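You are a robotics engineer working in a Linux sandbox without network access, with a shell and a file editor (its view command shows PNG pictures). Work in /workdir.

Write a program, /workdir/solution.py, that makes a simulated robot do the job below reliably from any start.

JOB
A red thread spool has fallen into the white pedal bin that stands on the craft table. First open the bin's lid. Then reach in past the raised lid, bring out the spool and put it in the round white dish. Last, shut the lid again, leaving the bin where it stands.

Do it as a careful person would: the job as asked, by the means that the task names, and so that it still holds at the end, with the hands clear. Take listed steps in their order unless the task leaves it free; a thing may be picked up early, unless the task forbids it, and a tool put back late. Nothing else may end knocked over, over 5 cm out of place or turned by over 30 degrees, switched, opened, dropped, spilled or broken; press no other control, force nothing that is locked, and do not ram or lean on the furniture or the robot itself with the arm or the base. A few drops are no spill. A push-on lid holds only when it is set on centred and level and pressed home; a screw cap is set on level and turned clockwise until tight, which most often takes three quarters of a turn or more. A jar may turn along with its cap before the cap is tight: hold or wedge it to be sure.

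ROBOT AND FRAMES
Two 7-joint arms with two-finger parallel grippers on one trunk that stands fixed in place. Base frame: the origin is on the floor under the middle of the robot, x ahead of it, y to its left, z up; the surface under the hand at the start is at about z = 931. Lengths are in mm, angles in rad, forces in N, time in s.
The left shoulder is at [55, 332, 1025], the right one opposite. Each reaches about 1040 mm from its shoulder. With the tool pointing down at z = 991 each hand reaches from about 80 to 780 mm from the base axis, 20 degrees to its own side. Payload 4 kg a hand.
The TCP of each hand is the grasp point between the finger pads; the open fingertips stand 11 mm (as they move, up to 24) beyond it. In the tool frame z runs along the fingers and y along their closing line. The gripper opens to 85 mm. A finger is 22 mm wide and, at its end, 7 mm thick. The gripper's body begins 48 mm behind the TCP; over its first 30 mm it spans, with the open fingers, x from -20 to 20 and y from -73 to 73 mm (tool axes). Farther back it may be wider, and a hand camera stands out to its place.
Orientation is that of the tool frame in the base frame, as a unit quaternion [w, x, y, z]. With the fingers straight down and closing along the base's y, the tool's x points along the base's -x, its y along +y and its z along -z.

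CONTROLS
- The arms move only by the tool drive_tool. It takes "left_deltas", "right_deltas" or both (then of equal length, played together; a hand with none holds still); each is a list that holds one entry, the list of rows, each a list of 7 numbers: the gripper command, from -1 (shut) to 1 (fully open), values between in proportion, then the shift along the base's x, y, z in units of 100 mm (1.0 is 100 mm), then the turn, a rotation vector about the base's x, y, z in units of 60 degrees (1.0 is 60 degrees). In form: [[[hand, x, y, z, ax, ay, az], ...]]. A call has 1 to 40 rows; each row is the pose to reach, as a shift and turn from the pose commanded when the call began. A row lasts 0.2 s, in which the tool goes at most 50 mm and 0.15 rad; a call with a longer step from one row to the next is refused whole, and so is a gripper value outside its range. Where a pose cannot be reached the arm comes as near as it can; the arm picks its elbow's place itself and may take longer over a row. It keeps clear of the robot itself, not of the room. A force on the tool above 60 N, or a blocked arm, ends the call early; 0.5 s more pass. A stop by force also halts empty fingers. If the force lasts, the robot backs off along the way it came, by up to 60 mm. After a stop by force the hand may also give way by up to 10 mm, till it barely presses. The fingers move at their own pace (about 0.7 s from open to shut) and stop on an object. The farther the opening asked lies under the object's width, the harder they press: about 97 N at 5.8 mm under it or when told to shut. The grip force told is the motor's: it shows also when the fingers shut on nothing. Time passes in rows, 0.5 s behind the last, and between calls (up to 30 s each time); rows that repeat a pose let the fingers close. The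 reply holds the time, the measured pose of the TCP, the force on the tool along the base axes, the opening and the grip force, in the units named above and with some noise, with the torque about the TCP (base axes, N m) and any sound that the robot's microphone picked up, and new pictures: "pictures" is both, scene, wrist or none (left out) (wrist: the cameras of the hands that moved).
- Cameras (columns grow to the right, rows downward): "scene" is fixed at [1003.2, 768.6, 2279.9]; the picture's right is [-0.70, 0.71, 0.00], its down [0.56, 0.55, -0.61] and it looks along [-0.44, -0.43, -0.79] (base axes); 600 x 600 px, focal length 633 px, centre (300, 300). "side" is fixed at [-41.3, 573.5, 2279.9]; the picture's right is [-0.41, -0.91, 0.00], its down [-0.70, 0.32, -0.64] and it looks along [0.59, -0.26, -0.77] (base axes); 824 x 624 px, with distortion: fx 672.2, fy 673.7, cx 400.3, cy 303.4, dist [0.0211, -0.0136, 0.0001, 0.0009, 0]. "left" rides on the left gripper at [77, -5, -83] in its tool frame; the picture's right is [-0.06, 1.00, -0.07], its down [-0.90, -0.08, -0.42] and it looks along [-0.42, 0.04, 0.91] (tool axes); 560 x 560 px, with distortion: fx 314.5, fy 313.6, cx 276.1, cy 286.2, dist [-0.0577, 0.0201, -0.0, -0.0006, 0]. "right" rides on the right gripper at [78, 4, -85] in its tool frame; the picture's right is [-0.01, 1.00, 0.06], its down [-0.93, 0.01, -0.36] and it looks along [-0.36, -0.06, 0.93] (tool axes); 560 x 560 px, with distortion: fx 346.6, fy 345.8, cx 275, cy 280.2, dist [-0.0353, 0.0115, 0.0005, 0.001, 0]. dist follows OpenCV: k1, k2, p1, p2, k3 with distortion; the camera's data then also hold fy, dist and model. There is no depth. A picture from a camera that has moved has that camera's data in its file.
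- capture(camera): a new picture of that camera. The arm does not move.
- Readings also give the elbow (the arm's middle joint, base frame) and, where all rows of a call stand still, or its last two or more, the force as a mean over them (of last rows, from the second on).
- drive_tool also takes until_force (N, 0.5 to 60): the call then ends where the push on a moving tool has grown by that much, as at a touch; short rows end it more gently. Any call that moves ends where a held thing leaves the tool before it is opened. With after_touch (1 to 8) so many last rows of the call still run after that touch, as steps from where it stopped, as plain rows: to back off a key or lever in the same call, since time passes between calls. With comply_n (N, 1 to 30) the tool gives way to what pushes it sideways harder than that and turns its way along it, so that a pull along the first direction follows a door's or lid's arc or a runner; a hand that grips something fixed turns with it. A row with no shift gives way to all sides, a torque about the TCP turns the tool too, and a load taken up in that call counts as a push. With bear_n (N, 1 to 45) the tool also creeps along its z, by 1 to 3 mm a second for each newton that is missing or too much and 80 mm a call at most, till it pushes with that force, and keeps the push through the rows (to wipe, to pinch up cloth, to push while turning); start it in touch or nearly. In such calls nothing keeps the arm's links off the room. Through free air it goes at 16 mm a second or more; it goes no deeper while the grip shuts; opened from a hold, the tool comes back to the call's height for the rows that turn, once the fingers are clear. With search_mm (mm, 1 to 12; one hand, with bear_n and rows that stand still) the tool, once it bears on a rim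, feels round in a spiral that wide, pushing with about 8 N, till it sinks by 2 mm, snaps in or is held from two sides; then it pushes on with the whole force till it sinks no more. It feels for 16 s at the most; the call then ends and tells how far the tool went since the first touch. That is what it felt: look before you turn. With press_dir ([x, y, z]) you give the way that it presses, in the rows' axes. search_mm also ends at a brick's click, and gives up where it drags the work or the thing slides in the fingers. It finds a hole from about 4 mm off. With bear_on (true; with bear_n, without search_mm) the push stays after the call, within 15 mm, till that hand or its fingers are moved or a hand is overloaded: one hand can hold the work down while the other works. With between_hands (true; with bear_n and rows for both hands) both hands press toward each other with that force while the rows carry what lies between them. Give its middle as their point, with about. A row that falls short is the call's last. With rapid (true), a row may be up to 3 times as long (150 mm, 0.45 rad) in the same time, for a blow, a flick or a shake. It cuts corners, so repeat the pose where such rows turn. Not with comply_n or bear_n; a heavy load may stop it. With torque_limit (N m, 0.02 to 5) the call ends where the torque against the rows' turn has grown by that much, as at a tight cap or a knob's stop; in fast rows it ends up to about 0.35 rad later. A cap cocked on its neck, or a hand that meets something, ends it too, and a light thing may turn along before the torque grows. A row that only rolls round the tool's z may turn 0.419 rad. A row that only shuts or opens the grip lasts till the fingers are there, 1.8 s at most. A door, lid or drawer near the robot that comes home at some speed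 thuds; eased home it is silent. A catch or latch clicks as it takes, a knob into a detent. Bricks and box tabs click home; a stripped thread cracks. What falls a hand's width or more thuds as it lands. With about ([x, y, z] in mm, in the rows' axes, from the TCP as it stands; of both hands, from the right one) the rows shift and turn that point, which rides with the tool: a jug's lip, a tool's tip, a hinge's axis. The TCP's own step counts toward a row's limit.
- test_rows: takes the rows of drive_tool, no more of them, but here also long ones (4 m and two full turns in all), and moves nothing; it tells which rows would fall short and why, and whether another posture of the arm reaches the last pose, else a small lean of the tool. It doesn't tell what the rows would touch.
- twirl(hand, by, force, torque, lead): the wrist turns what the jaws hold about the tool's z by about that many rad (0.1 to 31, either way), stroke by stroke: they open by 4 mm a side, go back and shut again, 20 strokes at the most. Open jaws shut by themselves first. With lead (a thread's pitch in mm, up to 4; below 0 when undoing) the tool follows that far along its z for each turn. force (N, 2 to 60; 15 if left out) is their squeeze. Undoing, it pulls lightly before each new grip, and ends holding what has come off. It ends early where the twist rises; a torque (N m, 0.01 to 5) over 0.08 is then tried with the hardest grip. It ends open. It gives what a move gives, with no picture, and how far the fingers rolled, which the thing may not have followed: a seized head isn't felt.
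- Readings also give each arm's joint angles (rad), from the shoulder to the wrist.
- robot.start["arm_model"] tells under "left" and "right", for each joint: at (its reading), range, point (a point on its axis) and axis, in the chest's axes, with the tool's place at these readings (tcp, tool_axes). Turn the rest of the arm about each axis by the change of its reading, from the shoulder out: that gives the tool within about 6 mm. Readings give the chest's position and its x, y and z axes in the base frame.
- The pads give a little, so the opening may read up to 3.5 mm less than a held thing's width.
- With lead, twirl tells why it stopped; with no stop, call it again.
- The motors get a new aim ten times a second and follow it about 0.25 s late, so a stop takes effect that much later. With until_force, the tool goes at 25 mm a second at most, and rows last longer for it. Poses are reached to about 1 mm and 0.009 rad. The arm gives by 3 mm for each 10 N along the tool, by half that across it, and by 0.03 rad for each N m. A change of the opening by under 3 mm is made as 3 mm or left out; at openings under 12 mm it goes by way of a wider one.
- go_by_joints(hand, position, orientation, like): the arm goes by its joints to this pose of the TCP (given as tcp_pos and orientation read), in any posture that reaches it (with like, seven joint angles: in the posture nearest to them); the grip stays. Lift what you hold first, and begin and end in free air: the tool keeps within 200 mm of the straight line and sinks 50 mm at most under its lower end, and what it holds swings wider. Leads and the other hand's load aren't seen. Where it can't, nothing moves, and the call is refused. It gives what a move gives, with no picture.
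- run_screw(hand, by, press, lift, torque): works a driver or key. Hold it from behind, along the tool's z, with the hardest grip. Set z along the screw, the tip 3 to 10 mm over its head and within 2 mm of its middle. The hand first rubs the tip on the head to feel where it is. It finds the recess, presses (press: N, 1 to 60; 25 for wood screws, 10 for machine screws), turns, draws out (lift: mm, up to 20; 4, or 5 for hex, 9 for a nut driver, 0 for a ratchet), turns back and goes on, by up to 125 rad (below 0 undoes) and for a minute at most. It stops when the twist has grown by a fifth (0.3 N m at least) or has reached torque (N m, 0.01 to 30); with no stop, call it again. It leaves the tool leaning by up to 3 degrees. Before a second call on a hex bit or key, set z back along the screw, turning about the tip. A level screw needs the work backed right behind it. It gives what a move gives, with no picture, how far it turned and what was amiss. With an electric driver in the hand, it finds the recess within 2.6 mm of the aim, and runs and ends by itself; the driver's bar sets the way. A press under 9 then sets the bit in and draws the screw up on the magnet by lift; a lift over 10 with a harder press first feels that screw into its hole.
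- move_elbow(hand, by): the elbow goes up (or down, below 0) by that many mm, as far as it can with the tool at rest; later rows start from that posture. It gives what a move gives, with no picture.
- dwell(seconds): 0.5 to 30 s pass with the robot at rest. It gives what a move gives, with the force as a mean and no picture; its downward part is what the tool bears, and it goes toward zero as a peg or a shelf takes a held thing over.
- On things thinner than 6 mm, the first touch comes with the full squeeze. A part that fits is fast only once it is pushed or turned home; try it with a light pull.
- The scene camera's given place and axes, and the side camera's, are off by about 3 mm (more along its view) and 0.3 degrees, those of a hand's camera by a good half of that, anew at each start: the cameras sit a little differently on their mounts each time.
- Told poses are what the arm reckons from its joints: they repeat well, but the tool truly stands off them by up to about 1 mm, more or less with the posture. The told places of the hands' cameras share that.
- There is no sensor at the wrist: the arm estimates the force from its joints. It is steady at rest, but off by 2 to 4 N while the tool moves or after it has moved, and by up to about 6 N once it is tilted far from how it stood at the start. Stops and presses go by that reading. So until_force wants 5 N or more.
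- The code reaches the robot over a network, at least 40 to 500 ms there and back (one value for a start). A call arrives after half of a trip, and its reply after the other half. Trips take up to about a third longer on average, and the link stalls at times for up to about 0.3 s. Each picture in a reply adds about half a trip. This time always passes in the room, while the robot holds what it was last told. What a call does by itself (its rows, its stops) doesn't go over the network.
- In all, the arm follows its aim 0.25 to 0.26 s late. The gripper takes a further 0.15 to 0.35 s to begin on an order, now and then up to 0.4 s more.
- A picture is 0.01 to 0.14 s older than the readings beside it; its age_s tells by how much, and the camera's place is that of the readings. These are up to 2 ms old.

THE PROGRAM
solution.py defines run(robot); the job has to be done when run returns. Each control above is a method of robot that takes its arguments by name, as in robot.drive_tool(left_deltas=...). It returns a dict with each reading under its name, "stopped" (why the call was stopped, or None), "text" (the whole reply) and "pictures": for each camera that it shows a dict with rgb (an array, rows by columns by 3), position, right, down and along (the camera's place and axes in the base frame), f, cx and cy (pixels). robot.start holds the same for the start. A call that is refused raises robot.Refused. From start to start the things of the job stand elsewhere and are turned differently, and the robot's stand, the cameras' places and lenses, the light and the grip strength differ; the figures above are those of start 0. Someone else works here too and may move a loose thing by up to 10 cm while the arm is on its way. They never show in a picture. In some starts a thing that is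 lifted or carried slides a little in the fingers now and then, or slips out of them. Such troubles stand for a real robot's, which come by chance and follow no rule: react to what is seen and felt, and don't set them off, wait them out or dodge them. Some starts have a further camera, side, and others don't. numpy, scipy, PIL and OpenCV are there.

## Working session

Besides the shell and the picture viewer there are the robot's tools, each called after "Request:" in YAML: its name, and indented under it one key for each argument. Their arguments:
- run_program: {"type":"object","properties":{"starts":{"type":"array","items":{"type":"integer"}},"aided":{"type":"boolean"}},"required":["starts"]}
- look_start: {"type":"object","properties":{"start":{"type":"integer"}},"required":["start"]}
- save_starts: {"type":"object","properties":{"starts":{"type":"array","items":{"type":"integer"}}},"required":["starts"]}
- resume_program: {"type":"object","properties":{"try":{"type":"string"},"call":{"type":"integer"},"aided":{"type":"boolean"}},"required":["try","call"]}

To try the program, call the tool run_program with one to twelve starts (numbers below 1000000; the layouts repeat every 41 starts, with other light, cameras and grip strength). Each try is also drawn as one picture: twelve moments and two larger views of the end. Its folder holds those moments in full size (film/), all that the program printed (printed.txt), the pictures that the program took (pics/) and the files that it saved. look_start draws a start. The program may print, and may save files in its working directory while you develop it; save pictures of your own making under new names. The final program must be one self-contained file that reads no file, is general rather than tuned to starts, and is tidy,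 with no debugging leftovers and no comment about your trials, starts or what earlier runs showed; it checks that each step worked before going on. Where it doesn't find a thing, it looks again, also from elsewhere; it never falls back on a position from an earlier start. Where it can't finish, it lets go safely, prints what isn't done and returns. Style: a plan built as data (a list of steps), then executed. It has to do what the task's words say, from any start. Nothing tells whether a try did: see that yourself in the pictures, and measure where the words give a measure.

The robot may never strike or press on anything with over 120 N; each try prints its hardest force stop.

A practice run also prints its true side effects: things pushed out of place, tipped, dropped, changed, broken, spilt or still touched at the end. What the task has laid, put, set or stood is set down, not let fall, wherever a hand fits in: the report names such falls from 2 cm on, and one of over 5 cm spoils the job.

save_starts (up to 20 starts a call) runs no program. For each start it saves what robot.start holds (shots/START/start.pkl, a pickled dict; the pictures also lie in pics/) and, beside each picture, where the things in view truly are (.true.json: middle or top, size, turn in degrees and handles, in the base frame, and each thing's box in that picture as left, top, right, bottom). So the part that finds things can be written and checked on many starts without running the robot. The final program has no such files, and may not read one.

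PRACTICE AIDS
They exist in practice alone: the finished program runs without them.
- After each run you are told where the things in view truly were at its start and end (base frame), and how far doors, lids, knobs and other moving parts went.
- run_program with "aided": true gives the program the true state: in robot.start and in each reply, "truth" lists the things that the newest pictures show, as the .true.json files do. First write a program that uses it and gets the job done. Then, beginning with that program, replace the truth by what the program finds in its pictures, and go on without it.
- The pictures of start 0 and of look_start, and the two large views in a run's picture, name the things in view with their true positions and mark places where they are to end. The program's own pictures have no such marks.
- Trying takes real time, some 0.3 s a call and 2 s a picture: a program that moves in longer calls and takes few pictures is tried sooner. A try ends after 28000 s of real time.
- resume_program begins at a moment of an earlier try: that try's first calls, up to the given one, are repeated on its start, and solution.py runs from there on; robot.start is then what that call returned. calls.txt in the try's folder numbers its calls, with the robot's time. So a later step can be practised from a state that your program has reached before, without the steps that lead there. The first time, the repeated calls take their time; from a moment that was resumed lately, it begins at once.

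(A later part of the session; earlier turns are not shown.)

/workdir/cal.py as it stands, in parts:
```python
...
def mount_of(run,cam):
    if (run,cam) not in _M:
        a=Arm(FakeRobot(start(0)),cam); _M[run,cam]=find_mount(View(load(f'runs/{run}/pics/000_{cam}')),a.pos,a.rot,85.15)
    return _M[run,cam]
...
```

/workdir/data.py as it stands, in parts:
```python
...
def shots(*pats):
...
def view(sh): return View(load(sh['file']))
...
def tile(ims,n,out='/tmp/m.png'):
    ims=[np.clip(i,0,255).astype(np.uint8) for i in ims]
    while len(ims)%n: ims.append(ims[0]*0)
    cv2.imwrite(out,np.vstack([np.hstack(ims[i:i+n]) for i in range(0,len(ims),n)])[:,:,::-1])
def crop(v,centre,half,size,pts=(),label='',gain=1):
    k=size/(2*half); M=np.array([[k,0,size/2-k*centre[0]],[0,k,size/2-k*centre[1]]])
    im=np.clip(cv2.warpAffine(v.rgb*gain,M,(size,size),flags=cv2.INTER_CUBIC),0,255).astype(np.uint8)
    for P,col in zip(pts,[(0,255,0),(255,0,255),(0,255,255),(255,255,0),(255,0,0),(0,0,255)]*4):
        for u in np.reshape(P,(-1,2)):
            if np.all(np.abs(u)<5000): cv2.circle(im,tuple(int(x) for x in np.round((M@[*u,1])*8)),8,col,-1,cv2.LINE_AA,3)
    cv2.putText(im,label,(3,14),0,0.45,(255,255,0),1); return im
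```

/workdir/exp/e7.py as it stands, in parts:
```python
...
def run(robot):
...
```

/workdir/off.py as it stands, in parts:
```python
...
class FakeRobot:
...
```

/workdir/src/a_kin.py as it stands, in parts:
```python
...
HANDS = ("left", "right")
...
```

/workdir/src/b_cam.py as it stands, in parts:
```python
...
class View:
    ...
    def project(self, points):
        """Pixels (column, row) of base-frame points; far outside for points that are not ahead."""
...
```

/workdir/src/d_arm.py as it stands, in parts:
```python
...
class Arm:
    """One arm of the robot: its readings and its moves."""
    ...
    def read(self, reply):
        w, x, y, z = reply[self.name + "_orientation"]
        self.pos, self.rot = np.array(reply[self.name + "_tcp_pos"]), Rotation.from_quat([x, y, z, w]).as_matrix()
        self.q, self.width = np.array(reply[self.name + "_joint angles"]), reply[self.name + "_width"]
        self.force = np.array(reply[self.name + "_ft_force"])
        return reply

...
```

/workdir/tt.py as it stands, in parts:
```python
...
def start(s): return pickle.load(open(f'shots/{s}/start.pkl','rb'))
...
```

```bash
cd /workdir && cat tt.py off.py data.py cal.py tb.py dry.py mk.sh
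```

```text
import json,glob,pickle,os,numpy as np
def truth(s):
    T={}
    for f in glob.glob(f'shots/{s}/pics/*.true.json'):
        for t in json.load(open(f))['things']:
            T.setdefault(t['name'],{}).update(t)
            T[t['name']].setdefault('cams',[]).append(os.path.basename(f)[4:-10]+('' if 'box' in t else '?'))
    return T
def start(s): return pickle.load(open(f'shots/{s}/start.pkl','rb'))
def ids(): return sorted(int(x) for x in os.listdir('shots'))
import os
os.environ['OMP_NUM_THREADS']=os.environ['OPENBLAS_NUM_THREADS']='1'
import glob,time,json
for _f in sorted(glob.glob('src/*.py')): exec(compile(open(_f).read(),_f,'exec'))
from tt import truth,start,ids
np.set_printoptions(suppress=True,precision=2,linewidth=170)
def tbin(s):
    T=truth(s); l=T['pedal bin lid']; pv=np.array(l['pivot']); h=np.array(l['handles'][0]); fa=azimuth(h-pv)
    if 'pedal bin' in T:
        b=T['pedal bin']; return Bin(*b['centre'][:2],b['size'][0]/2,*b['foot_top_z'],fa)
    R=np.linalg.norm((h-pv)[:2])/2.095; c=pv+R*level(fa)
    return Bin(c[0],c[1],R,T['white sorting dish']['foot_top_z'][0]-1.5,pv[2]-4,fa)
def chains(S): return {h:Chain(S['arm_model'][h],np.array(S['chest position'])) for h in HANDS}
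def load(f):
    d=json.load(open(f+'.json')); d['rgb']=cv2.imread(f+'.png')[:,:,::-1]; return d
class FakeRobot:
    def __init__(s,S): s.start=S
def job_at(s):
    S=start(s); j=Job(FakeRobot(S)); B=j.bin=tbin(s); j.home=B.mouth
    d=truth(s)['white sorting dish']; j.dish=Dish(*d['centre'][:2],d['size'][0]/2,d['foot_top_z'][1],d['foot_top_z'][0])
    j.arm,j.other=sorted((j.arm,j.other),key=lambda a:np.linalg.norm((a.chain.shoulder-B.mouth)[:2]))
    return j
class Kin:
    """kinematic stand-in for the robot"""
    class Refused(Exception): pass
    def __init__(s,S): s.start=S; s.C=chains(S); s.q={h:np.array(S[h+'_joint angles']) for h in HANDS}; s.w={h:85. for h in HANDS}; s.n=0; s.hold=0
    def reply(s):
        o={'stopped':None}; s.n+=1
        for h in HANDS:
            p,r=s.C[h].pose(s.q[h]); x,y,z,w=Rotation.from_matrix(r).as_quat()
            o.update({h+'_tcp_pos':p,h+'_orientation':[w,x,y,z],h+'_joint angles':s.q[h],h+'_width':s.w[h]+(7 if s.w[h]<26 else 0),h+'_ft_force':[0,0,0]})
        return o
    def go_by_joints(s,hand,like,**k): s.q[hand]=np.array(like); return s.reply()
    def move_elbow(s,hand,by): s.q[hand]=s.C[hand].solve(*s.C[hand].pose(s.q[hand])); return s.reply()
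    def drive_tool(s,**k):
        h='left' if 'left_deltas' in k else 'right'; rows=np.array(k[h+'_deltas'][0]); p,r=s.C[h].pose(s.q[h])
        s.q[h]=s.C[h].follow(s.q[h],p+100*rows[:,1:4],Rotation.from_rotvec(rows[:,4:]*np.radians(60)).as_matrix()@r)[-1]; s.w[h]=(rows[-1,0]+1)*42.5
        return s.reply()
from off import *
import pickle,re
def shots(*pats):
    out=[]
    for pat in pats:
      for r in sorted(glob.glob(f'runs/{pat}')):
        if not os.path.exists(r+'/shots.pkl'): continue
        sh=pickle.load(open(r+'/shots.pkl','rb')); fs=[f[:-4] for f in sorted(glob.glob(r+'/pics/*.png')) if '/000_' not in f]
        s=int(r.split('start')[1])
        S=start(0); cur={h+k:S[h+k] for h in HANDS for k in ('_width','_joint angles')}; rds=[]
        for l in open(r+'/log.txt'):
            g=re.match(r'\d+ \S+ ([lr]) .* w (\S+) q \[(.*?)\]',l)
            if g: h='left' if g[1]=='l' else 'right'; cur[h+'_width']=float(g[2]); cur[h+'_joint angles']=[float(x) for x in g[3].split()]
            if re.match(r'\d+ capture',l): rds.append(dict(cur))
        for (tag,cam,T,_),f,rd in zip(sh,fs,rds): out.append(dict(run=r[5:],s=s,tag=tag,cam=cam,T=T,rd=rd,file=f))
    return out
def view(sh): return View(load(sh['file']))
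def sbin(sh):
    """true bin at a shot, and lid angle"""
    B=tbin(sh['s']%41); l=sh['T']['pedal bin lid']
    f=np.cross(unit(l['axis']),UP); f=f*np.sign(f@level(B.facing))
    p0=np.array(truth(sh['s']%41)['pedal bin lid']['pivot'])
    if np.linalg.norm(p0-l['pivot'])>1.5:
        c=np.array(l['pivot'])+B.radius*f; B=Bin(c[0],c[1],B.radius,B.foot,B.top,azimuth(f))
    return B,np.radians(l['now'])
def tile(ims,n,out='/tmp/m.png'):
    ims=[np.clip(i,0,255).astype(np.uint8) for i in ims]
    while len(ims)%n: ims.append(ims[0]*0)
    cv2.imwrite(out,np.vstack([np.hstack(ims[i:i+n]) for i in range(0,len(ims),n)])[:,:,::-1])
def crop(v,centre,half,size,pts=(),label='',gain=1):
    k=size/(2*half); M=np.array([[k,0,size/2-k*centre[0]],[0,k,size/2-k*centre[1]]])
    im=np.clip(cv2.warpAffine(v.rgb*gain,M,(size,size),flags=cv2.INTER_CUBIC),0,255).astype(np.uint8)
    for P,col in zip(pts,[(0,255,0),(255,0,255),(0,255,255),(255,255,0),(255,0,0),(0,0,255)]*4):
        for u in np.reshape(P,(-1,2)):
            if np.all(np.abs(u)<5000): cv2.circle(im,tuple(int(x) for x in np.round((M@[*u,1])*8)),8,col,-1,cv2.LINE_AA,3)
    cv2.putText(im,label,(3,14),0,0.45,(255,255,0),1); return im
from data import *
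K0=dict(band_r=0.975,band_z=0.027,body_r=0.965,base_r=0.965,base_z=0.07,foot_r=1.0,lid_r=0.98,lid0=-3.,lid1=0.027,lid2r=0.94,lid2=0.047,lid3=0.075,lid4=0.095,
 tab_e=1.18,tab_w0=0.30,tab_w1=0.275,tab_z0=0.,tab_z1=4.,ped_e=1.42,ped_w=0.36,ped_z=0.12,ped_z0=0.1,hin_w=0.3,hin_r=1.0,hin_z=0.1,mouth_r=0.975)
def lines(self,eye,lid,K):
    r,h=self.radius,self.height
    ahead,aside,above=(eye-self.mouth)@self.axes
    facing,half=azimuth(eye-self.mouth),np.arccos(min(r/np.hypot(ahead,aside),0.99))
    near=level(facing+half*np.linspace(-0.92,0.92,26))
    out=[(self.axis_at(self.top-K['band_z']*h)+K['band_r']*r*near,True),(self.axis_at(self.foot+K['base_z']*h)+K['base_r']*r*near[::-1],True)]
    out+=[(self.axis_at(self.foot+h*np.linspace(0.12,0.92,12))+K['body_r']*r*level(facing+side*half),False) for side in (-1,1)]
    axes=self.lid_axes(lid); middle=self.hinge+r*axes[:,0]; e=(eye-middle)@axes
    rad=r*np.array([K['lid_r'],K['lid_r'],K['lid2r'],0.8,0.5]); up=np.array([K['lid0'],K['lid1']*h,K['lid2']*h,K['lid3']*h,K['lid4']*h])
    around=level(np.linspace(0,2*np.pi,48,endpoint=False))
    k=np.argmax((rad-(around@e)[:,None])/np.maximum(np.abs(e[2]-up),1),1)
    out.append((middle+(rad[k,None]*around+up[k,None]*UP)@axes.T,False))
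    def plate(o,axes,x0,x1,w0,w1,z0,z1):
        e=(eye-o)@axes; res=[]; c=0.25*(x1-x0)
        for a,b,n,count in (((x0+c,-w0),(x1-c,-w1),(0,-1),5),((x1,c-w1),(x1,w1-c),(1,0),8),((x1-c,w1),(x0+c,w0),(0,1),5)):
            z=z0 if ((e[:2]-a)@n>0)==(e[2]>z0) else z1
            res.append((o+np.linspace([*a,z],[*b,z],count)[::1 if e[2]>z0 else -1]@axes.T,True))
        return res
    out+=plate(middle,axes,0.96*r,K['tab_e']*r,K['tab_w0']*r,K['tab_w1']*r,K['tab_z0'],K['tab_z1'])
    out+=plate(self.axis_at(self.foot),self.axes,0.98*r,K['ped_e']*r,K['ped_w']*r,K['ped_w']*r,K['ped_z0']*h,K['ped_z']*h)
    if lid>0.5: out.append((self.mouth+K['mouth_r']*r*level(facing+np.pi+(np.pi-half)*np.linspace(-1,1,30)),True))
    return out
def arms_of(d):
    S=start(d['s']%41); C=chains(S); cs=[];rs=[]
    for h in HANDS:
        b=Body(C[h],np.array([83,0,-97.]),d['rd'][h+'_width']); cs.append(b.place(np.array(d['rd'][h+'_joint angles']))); rs.append(b.radii)
    return np.concatenate(cs),np.concatenate(rs)
_M={}
def mount_of(run,cam):
    if (run,cam) not in _M:
        a=Arm(FakeRobot(start(0)),cam); _M[run,cam]=find_mount(View(load(f'runs/{run}/pics/000_{cam}')),a.pos,a.rot,85.15)
    return _M[run,cam]
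def aview(d):
    v=View(load(d['file']),arms_of(d))
    if d['cam']!='scene' and mount_of(d['run'],d['cam']) is not None: v.eye=v.eye+mount_of(d['run'],d['cam'])@v.axes
    return v
def show(v,ol,c,half,size,label='',reach=3,gain=1):
    P=np.concatenate([l for l,_ in ol]); e,a,cl=v.trace(ol,reach); px=v.project(P)
    return crop(v,c,half,size,[px[cl>0.4],px[cl<=0.4],px[np.isnan(cl)]],label,gain)
if __name__=='__main__':
    D=shots('023*','024*'); ims=[]
    for r in ('023_start1','024_start16'):
        b=[d for d in D if d['run']==r]
        for d in [b[i] for i in (0,1,2,5,6,7,8)]+[b[-5]]:
            v=aview(d); B,l=sbin(d); m=B.mouth+(60 if l>1 else -100)*UP
            ims.append(show(v,lines(B,v.eye,l,K0),np.clip(v.project(m),150,450),min(300,v.focal[0]*300/np.linalg.norm(v.eye-m)),480,r+d['tag']))
    tile(ims,4)

def calibrate(items,K,sig,reaches=(7,5,3,2,2,2),doubt=1.0):
    """items: (view, fn(K)->outline)"""
    K=dict(K); K1=dict(K); names=list(sig); S=np.array([sig[n] for n in names]); sh=np.zeros((len(items),3))
    for reach in reaches:
        x0=np.array([K[n]-K1[n] for n in names])/S; H=2*np.eye(len(names)); g=2*x0; keep=[]; tot=[]
        for i,(v,fn) in enumerate(items):
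            ol=fn(K); P=np.concatenate([l for l,_ in ol]); db=doubt*(0.5+0.004*np.linalg.norm(v.eye-P[0]))
            e,a,cl=v.trace([(l+db*sh[i],k) for l,k in ol],reach); cl=np.nan_to_num(cl)
            f=lambda P,s: np.sum((v.project(P+db*s)-e)*a,-1)
            m=f(P,sh[i]); Js=np.column_stack([(f(P,sh[i]+1e-3*u)-m)/1e-3 for u in np.eye(3)])
            Jk=np.column_stack([(f(np.concatenate([l for l,_ in fn({**K,n:K[n]+1e-6*sig[n]})]),sh[i])-m)/1e-6 for n in names]); Jk[np.abs(Jk)>200]=0
            st=np.zeros(3)
            for sc in (1,.6,.4):
                w=cl/(1+((m+Js@st)/(sc*reach))**2)**2; A=(Js.T*w)@Js+2*np.eye(3); b=(Js.T*w)@m+2*sh[i]; st=-np.linalg.solve(A,b)
            Bm=(Js.T*w)@Jk; H+=(Jk.T*w)@Jk-Bm.T@np.linalg.solve(A,Bm); g=g+(Jk.T*w)@m-Bm.T@np.linalg.solve(A,b); keep.append((A,b,Bm)); tot.append(np.abs(m+Js@st)[cl>.3])
        dx=-np.linalg.solve(H,g)
        for n,d in zip(names,dx*S): K[n]+=d
        for i,(A,b,Bm) in enumerate(keep): sh[i]-=np.linalg.solve(A,b+Bm@dx)
    print('median miss',np.median(np.concatenate(tot)).round(2),'shift rms',sh.std(0),'mean',sh.mean(0))
    return {k:round(float(x),4) for k,x in K.items()}
from cal import *
import sys
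D=shots(*sys.argv[1:])
for r in sorted({d['run'] for d in D}):
    b=[d for d in D if d['run']==r]; B=tbin(b[0]['s']%41); t=time.time()
    sc=View(load(f'runs/{r}/pics/000_scene')); g,s0=guess_bin(sc); V=[sc]+[aview(d) for d in b if d['tag']=='bin']
    f,s1=survey_bin(V[:2],g); f2,s2=survey_bin(V,f)
    e=lambda f,B: np.append((f.params-B.params)[:5],np.degrees(wrap(f.facing-B.facing))).round(1)
    print(r,'%.2f %.2f %.2f'%(s0,s1,s2),e(f,B),e(f2,B),'%.1fs'%(time.time()-t),end=' ')
    m=[d for d in b if d['tag'] in('lid','standoff')]
    for i in range(0,len(m),3):
        B2,l=sbin(m[i+2]); k,lid,s=track_bin([aview(d) for d in m[i:i+3]],f2,LID_PUSHED*(l>1),0)
        print('| %.0f %.1f %.1f %.2f'%(np.linalg.norm((k.mouth-B2.mouth)[:2]),e(k,B2)[5],np.degrees(lid-l),s),end='')
    print(flush=True)
from off import *
import sys
class Dry(Job):
    def measure_bin(s): pass
    def bin_stayed(s): return True
    def measure_dish(s): s.face_from(s.dish.rim,330,s.toward(s.dish.rim),1.0)
    def dish_stayed(s): return True
    def look_inside(s,near=None): return Spool(*s.bin.mouth[:2],s.bin.floor,14.5)
for s in map(int,sys.argv[1:]):
    j0=job_at(s); r=Kin(start(s)); j=Dry(r); B=j.bin=j0.bin; j.home=B.mouth; j.dish=j0.dish; t=time.time(); out=[]
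    def survey():
        j.post_lookout(); out.append((j.other.name,j.other.pos.round(),j.other.q))
        j.face_from(B.mouth-100*UP,420,j.toward(B.mouth),0.6)
        j.face_from(B.mouth+0.4*B.radius*level(B.facing)-30*UP,330,B.facing+np.pi,0.9)
    try:
        for f in (survey,j.open_lid,j.fetch_spool,j.put_spool,j.measure_dish,j.restore_bin,j.shut_lid):
            f()
            if f==j.fetch_spool: out.append(round(np.linalg.norm(j.bin.mouth-j.home)))
    except Failed as e: out.append(('FAILED',f.__name__,e))
    print(s,r.n,round(time.time()-t),*out,flush=True)
#!/bin/bash
# mk.sh [exp files...]
cat src/*.py "$@" > solution.py
```

```bash
cd /workdir && python - <<'E'
s=open('cal.py').read()
s=s.replace("a=Arm(FakeRobot(start(0)),cam);","a=Arm(FakeRobot(start(int(run.split('start')[1])%41)),cam);")
open('cal.py','w').write(s)
E
ls runs | tail -30; (python tb.py '023*' > /tmp/a.txt & python tb.py '024*' > /tmp/b.txt; wait); cat /tmp/a.txt /tmp/b.txt; python - <<'E'
from cal import *
for r in sorted(glob.glob('runs/02[34]*')):
    if os.path.isdir(r): print(r,[mount_of(r[5:],c) for c in HANDS])
E
```

```text
019_start22
020_start22
021_start21
021_start22
021_start4
022_start12
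022_start21
022_start4
023_start0
023_start1
023_start13
023_start14
023_start18
023_start2
023_start22
023_start24
023_start26
023_start3
023_start5
023_start9
024_start16
024_start18
024_start20
024_start21
024_start23
024_start26
024_start54
024_start63
024_start65
024_start8
023_start0 0.68 0.71 0.77 [ 1.1 -3.6  0.5  7.7  3.2  0.6] [ 0.7 -0.3  0.7  5.9  1.5 -0.2] 2.6s | 2 1.3 0.4 0.59| 3 0.8 0.0 0.70| 3 0.9 0.0 0.66| 2 0.1 0.0 0.70| 1 0.5 0.2 0.63
023_start1 0.64 0.73 0.77 [-0.9 -1.7 -0.4  5.5  2.3  0.6] [-0.1  0.1 -0.6  2.8  1.4  0. ] 2.8s | 1 0.6 0.1 0.70| 1 0.1 -0.2 0.68| 2 0.2 -0.4 0.63| 1 0.1 -0.2 0.66| 1 0.5 0.0 0.69
023_start13 0.69 0.74 0.77 [ 1.2  0.4 -0.4  0.4  0.7 -0.1] [-0.   0.6 -0.3  0.7  0.8  0.1] 2.7s | 2 -0.1 0.4 0.72| 0 0.2 0.1 0.71| 4 0.5 0.0 0.63| 4 0.4 -0.1 0.70| 1 0.1 0.1 0.74
023_start14 0.66 0.82 0.83 [ 1.6 -2.2  0.3  0.8  3.4  0.8] [ 0.6  1.   0.2 -2.5 -0.1  0.3] 2.5s | 1 0.9 0.0 0.78| 2 -0.1 -0.4 0.73| 1 0.3 -0.4 0.73| 5 0.2 -0.4 0.69| 1 0.9 0.0 0.78
023_start18 0.63 0.80 0.75 [ 0.5 -1.2  0.6 -3.  -1.8  0.5] [-0.8 -0.7  0.9  3.1  3.8  0.1] 3.0s | 1 0.4 0.0 0.66| 2 0.2 0.0 0.69| 1 0.0 0.0 0.74| 1 -0.3 -94.0 0.75| 9 0.4 1.2 0.63
023_start2 0.67 0.70 0.72 [ 6.   3.1  0.1 -1.9  0.4 -0.4] [ 1.4  2.5  0.5 -2.4 -0.8 -0.1] 2.9s | 3 -0.3 0.0 0.64| 2 -0.2 -0.3 0.67| 3 -0.6 -0.2 0.64| 2 -0.2 -0.1 0.70| 6 -0.4 0.1 0.68
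023_start22 0.65 0.63 0.69 [ 1.2  5.6  0.4  5.7  1.  -1.1] [ 0.1  3.5  1.   9.3  4.4 -0.5] 2.7s | 4 -1.1 0.1 0.57| 4 -0.4 0.0 0.57| 7 -1.0 0.0 0.53| 5 0.0 -0.0 0.56| 9 -1.6 0.0 0.59
023_start24 0.62 0.73 0.74 [-0.  -4.4  0.2  3.2  0.1 -0. ] [-0.2 -0.   0.   3.1  0.5  0.1] 2.7s | 4 -0.3 0.4 0.72| 3 0.0 -0.2 0.69| 3 -0.3 -0.2 0.63| 2 -0.2 0.0 0.68| 1 -0.2 0.2 0.67
023_start26 0.70 0.77 0.77 [-1.1  0.8  0.2 -1.  -1.   0.2] [-0.2  0.6  0.2  1.5  0.5 -0.2] 2.7s | 2 0.3 0.1 0.72| 0 -0.0 0.1 0.83
023_start3 0.68 0.79 0.78 [ 1.9 -4.8  0.9 -2.8 -0.9  0.5] [ 1.1 -0.7  0.5 -0.2  0.2  0.1] 2.7s | 3 0.4 0.0 0.75| 2 0.3 0.0 0.79| 1 0.4 -0.1 0.78| 1 0.2 0.0 0.78| 3 0.6 0.0 0.74
023_start5 0.66 0.71 0.79 [ 1.7 -2.5 -0.5  2.   3.5 -1.1] [ 0.1 -0.1  0.  -0.9  0.7  0.1] 2.8s | 0 -0.5 0.0 0.69| 1 -0.3 -0.0 0.74| 2 -0.3 -0.1 0.73| 1 0.2 -0.4 0.73| 1 -0.2 0.0 0.72
023_start9 0.66 0.75 0.78 [ 0.2 -4.  -0.6 -2.1  1.8 -0.2] [ 0.4 -0.8 -0.2 -1.1  0.9 -0.3] 2.6s | 4 -0.1 0.0 0.73| 1 0.1 0.1 0.75| 2 0.2 0.1 0.74| 1 0.1 0.1 0.76| 3 -0.3 0.0 0.72
024_start16 0.50 0.70 0.74 [-1.1 -1.6 -0.2  2.  -0.5  0.3] [-0.6  0.2  0.   3.9  1.   0.1] 2.5s | 4 -0.5 0.2 0.74| 2 0.2 0.0 0.85| 2 0.0 0.0 0.86| 2 0.1 0.0 0.82| 4 -0.4 0.1 0.77
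024_start18 0.63 0.80 0.76 [ 0.5 -1.5  0.5 -3.2 -1.9  0.3] [-0.9 -0.6  0.9  3.3  3.7 -0. ] 2.7s | 1 0.1 0.0 0.67| 2 0.1 0.0 0.68| 1 -0.0 0.0 0.74| 1 -0.1 -93.3 0.73| 1 -0.1 0.0 0.68
024_start20 0.61 0.73 0.75 [-2.5  3.2 -0.2  2.6  2.   0.4] [-0.8 -0.3 -0.4  2.4  1.7 -0. ] 2.7s | 5 0.1 0.1 0.69| 2 -0.4 -0.4 0.65| 1 -0.1 -0.5 0.60| 0 -0.4 -0.3 0.61| 4 0.1 0.0 0.72
024_start21 0.65 0.76 0.74 [ 1.3  8.6  0.7  0.5  0.  -0.1] [ 1.4  1.8  0.7  3.8  0.2 -0.1] 2.6s | 5 0.1 0.4 0.70| 6 0.1 -1.3 0.64| 0 0.3 -1.0 0.49| 6 -0.1 -1.1 0.64| 4 0.2 0.4 0.68
024_start23 0.65 0.76 0.78 [ 1.8 -0.8 -0.3  5.   4.  -0.2] [ 1.2  0.7  0.   0.2 -0.1 -0.1] 2.9s | 2 -0.2 0.0 0.75| 1 -0.2 -0.1 0.70| 2 0.3 -0.1 0.66| 2 0.0 0.2 0.69| 2 -0.1 0.0 0.73
024_start26 0.70 0.78 0.77 [-0.9  0.4  0.3  0.2 -0.4  0.1] [ 0.1  1.   0.4  0.6  0.2 -0.3] 2.8s | 1 0.2 0.1 0.73| 0 -0.1 0.0 0.83| 2 -0.2 -0.2 0.74| 0 -0.4 -0.1 0.80| 1 0.4 0.1 0.71
024_start54 0.68 0.77 0.78 [-0.4  0.4  0.5  2.1  0.9  0.4] [ 1.   2.2  0.5  2.5  0.6 -0.1] 2.7s | 2 0.5 0.2 0.76| 2 -0.3 0.1 0.74| 1 -0.2 -0.1 0.65| 1 -0.2 0.0 0.70| 3 0.4 0.1 0.73
024_start63 0.65 0.68 0.74 [-1.6  3.4  0.7  8.5  3.5 -1.3] [-0.6 -0.7  0.6  4.3  1.5  0.3] 2.6s | 1 -0.5 0.2 0.61| 1 -0.2 0.0 0.72| 4 0.3 0.0 0.64| 3 0.2 0.0 0.71| 2 -0.5 0.1 0.61
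024_start65 0.76 0.77 0.76 [-1.5 -3.7  0.3  6.1  2.2 -0.1] [-1.2 -0.3 -0.   2.1  0.2 -0.4] 2.6s | 2 0.1 0.5 0.74| 3 -0.3 0.0 0.77
024_start8 0.61 0.72 0.80 [   0.7    1.9   -0.    -1.7    0.6 -178.9] [ 0.1  1.   0.  -1.  -0.  -0. ] 2.7s | 1 0.1 0.4 0.74| 1 -0.2 0.0 0.70| 1 -0.2 0.0 0.63| 1 -0.1 0.0 0.70| 2 0.2 0.0 0.70
runs/023_start0 [array([2.39, 0.57, 1.53]), array([-0.02, -1.51,  0.69])]
runs/023_start1 [None, array([-1.03,  1.58, -4.97])]
runs/023_start13 [array([-1.08, -0.16, -0.01]), array([-0.2 ,  1.16,  0.37])]
runs/023_start14 [array([ 2.03, -1.06, -3.56]), array([-0.25,  2.77,  0.19])]
runs/023_start18 [None, None]
runs/023_start2 [array([2.09, 1.2 , 2.5 ]), array([-0.86,  0.4 , -0.98])]
runs/023_start22 [array([ 0.08, -0.67,  0.96]), None]
runs/023_start24 [array([-0.19,  0.92, -3.4 ]), array([-3.25, -1.88,  4.13])]
runs/023_start26 [array([ 3.48, -1.3 ,  2.55]), array([-0.67, -0.62, -1.  ])]
runs/023_start3 [None, array([ 2.07,  0.29, -1.33])]
runs/023_start5 [array([-0.55, -0.73,  2.56]), array([-0.7 ,  0.68, -0.45])]
runs/023_start9 [array([ 1.34, -1.57,  0.13]), array([-2.4 , -2.61, -0.23])]
runs/024_start16 [None, array([-1. ,  1.7,  3.5])]
runs/024_start18 [None, None]
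runs/024_start20 [None, array([-0.34,  0.57,  0.76])]
runs/024_start21 [None, array([1.02, 0.74, 3.35])]
runs/024_start23 [array([ 0.37, -2.99, -1.99]), array([ 0.47,  1.97, -2.47])]
runs/024_start26 [array([ 3.48, -1.3 ,  2.55]), array([-0.67, -0.62, -1.  ])]
runs/024_start54 [array([2.07, 0.68, 4.14]), array([-1.29,  0.83, -0.63])]
runs/024_start63 [array([-0.92, -1.4 , -3.55]), array([-0.81,  0.36,  2.67])]
runs/024_start65 [array([ 2.11, -0.39,  0.19]), array([-1.87,  0.27, -0.19])]
runs/024_start8 [array([ 0.66, -1.18, -0.47]), array([-0.2 ,  2.43,  1.15])]
```

```bash
cd /workdir && cat > t1.py <<'E'
from cal import *
D=[d for d in shots('023*','024*') if d['tag'] in('hover','near')]
print(len(D))
ims=[]
for d in D[:40:2]:
    v=view(d); g=110/np.percentile(v.rgb,90)
    ims.append(crop(v,(280,280),280,380,[],d['run']+d['tag']+' g%.1f'%g,g))
tile(ims,5)
E
python t1.py
```

```text
78
```

View /tmp/m.png

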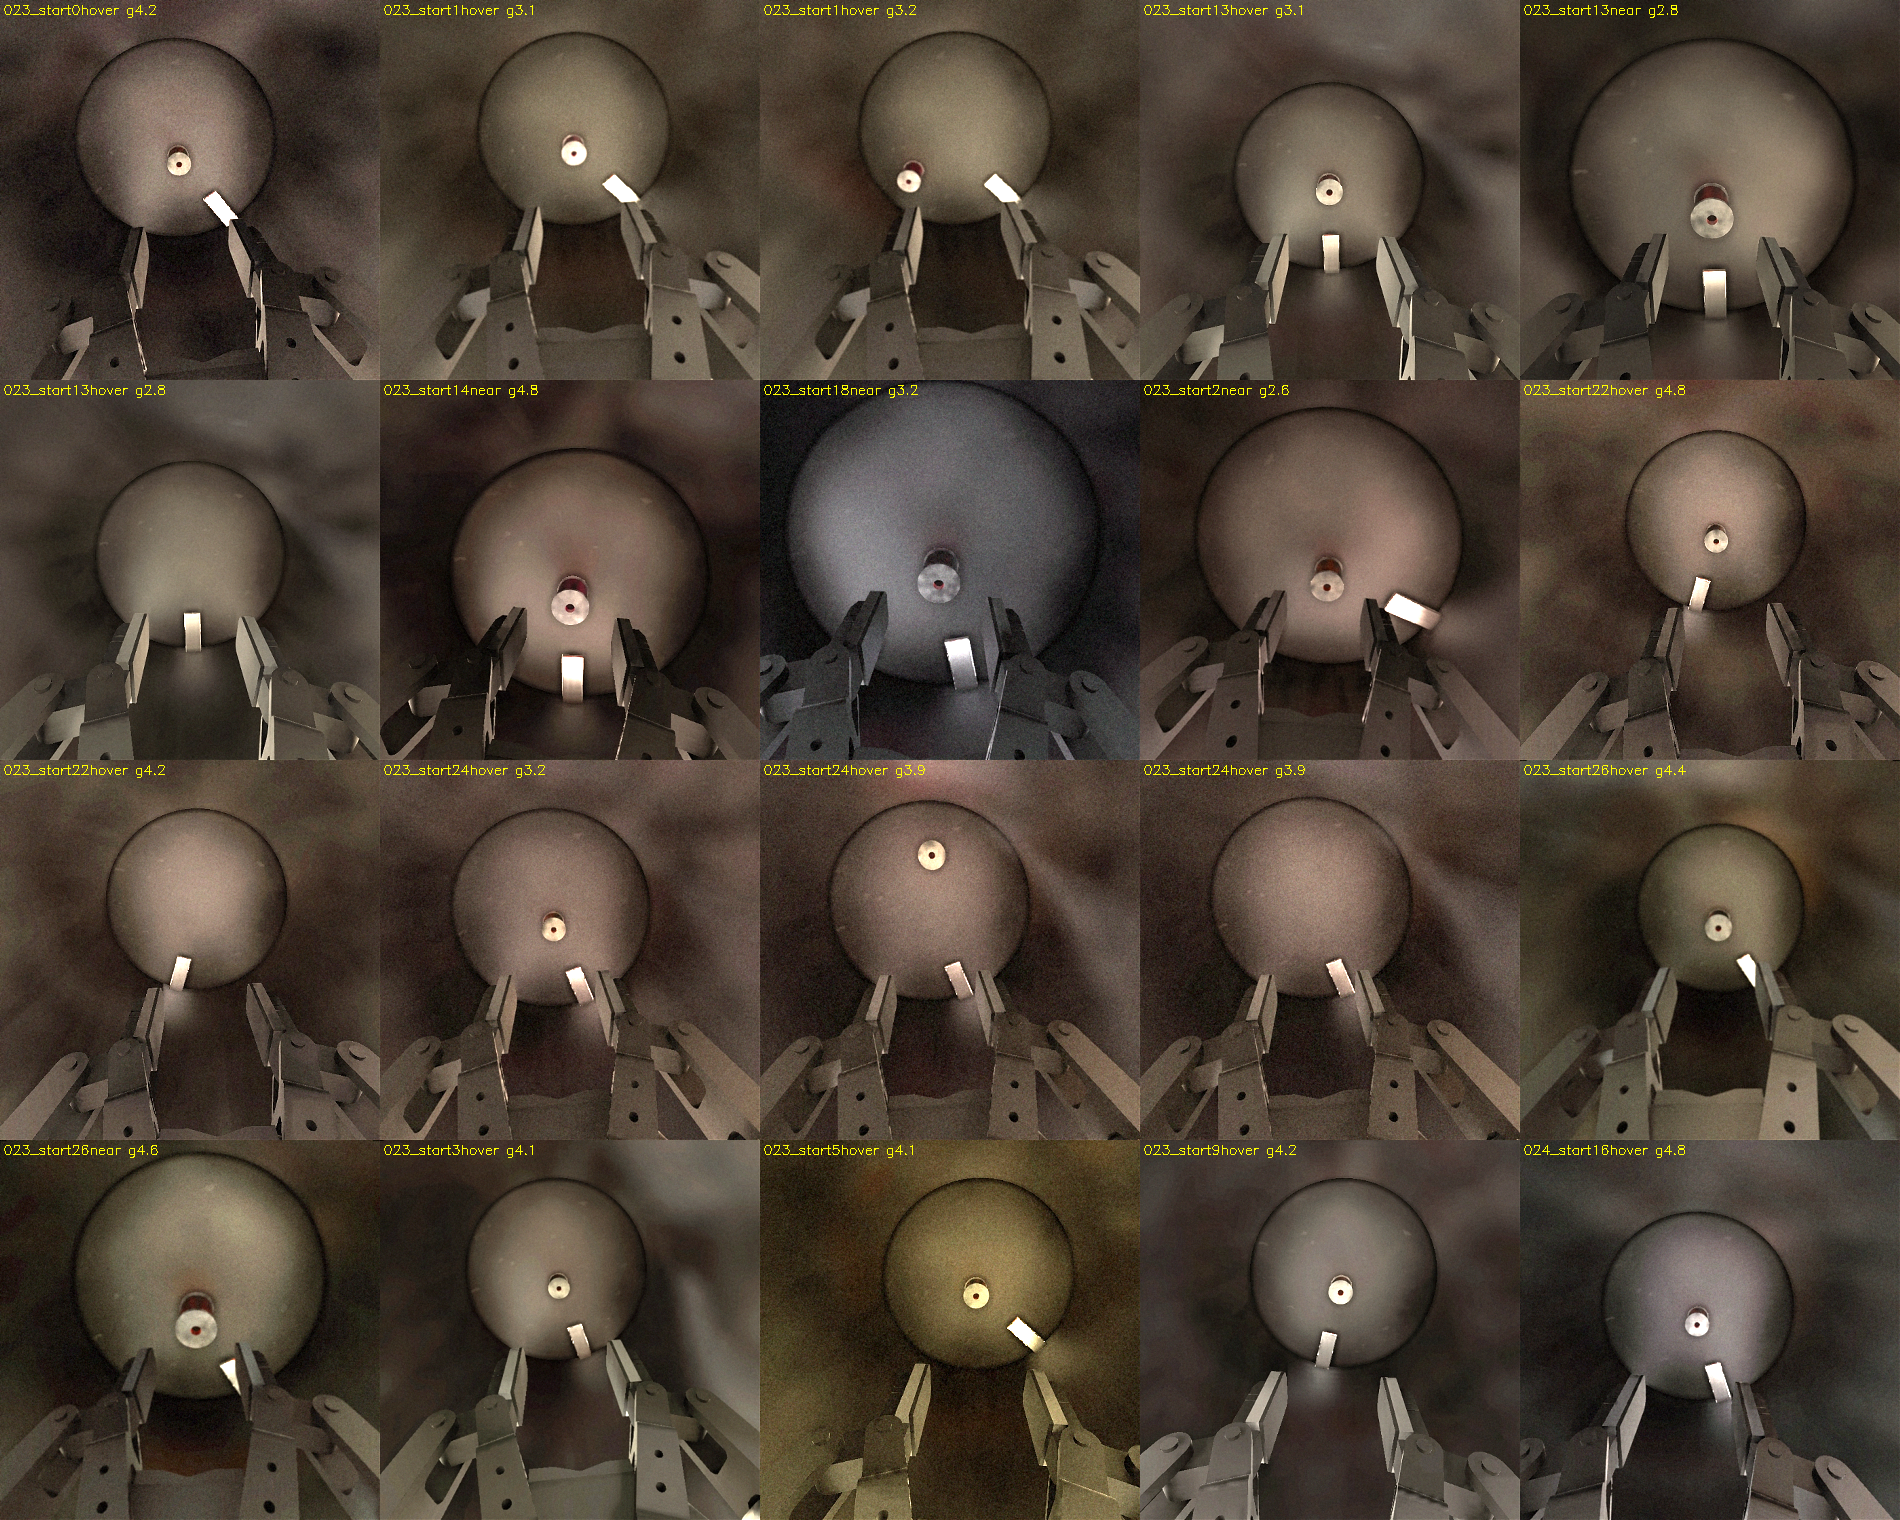

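```bash
cd /workdir && cat > t1.py <<'E'
from cal import *
D=shots('023*','024*'); ims=[]
for r in sorted({d['run'] for d in D}):
    b=[d for d in D if d['run']==r and d['tag']=='dish' and d['cam']!='scene']
    if len(b)<2: continue
    d=b[-1]; v=view(d); t=d['T']['thread spool']
    if len(ims)<4: print(t)
    ims.append(crop(v,v.project(np.array(d['T']['white sorting dish']['centre'])),120,380,[],d['run']))
tile(ims,5)
E
python t1.py
```

```text
{'name': 'thread spool', 'centre': [937.0, 156.0, 950.0], 'size': [28.0, 28.0, 43.0], 'yaw': -106.0, 'tilt': 90, 'foot_top_z': [933.0, 968.0]}
{'name': 'thread spool', 'centre': [945.0, 62.0, 867.0], 'size': [29.0, 29.0, 44.0], 'yaw': -78.0, 'tilt': 90, 'foot_top_z': [850.0, 883.0]}
{'name': 'thread spool', 'centre': [762.0, 501.0, 1025.0], 'size': [30.0, 30.0, 45.0], 'yaw': -132.0, 'tilt': 0, 'foot_top_z': [1002.0, 1048.0]}
{'name': 'thread spool', 'centre': [771.0, -546.0, 809.0], 'size': [25.0, 25.0, 39.0], 'yaw': -162.0, 'tilt': 0, 'foot_top_z': [789.0, 828.0]}
```

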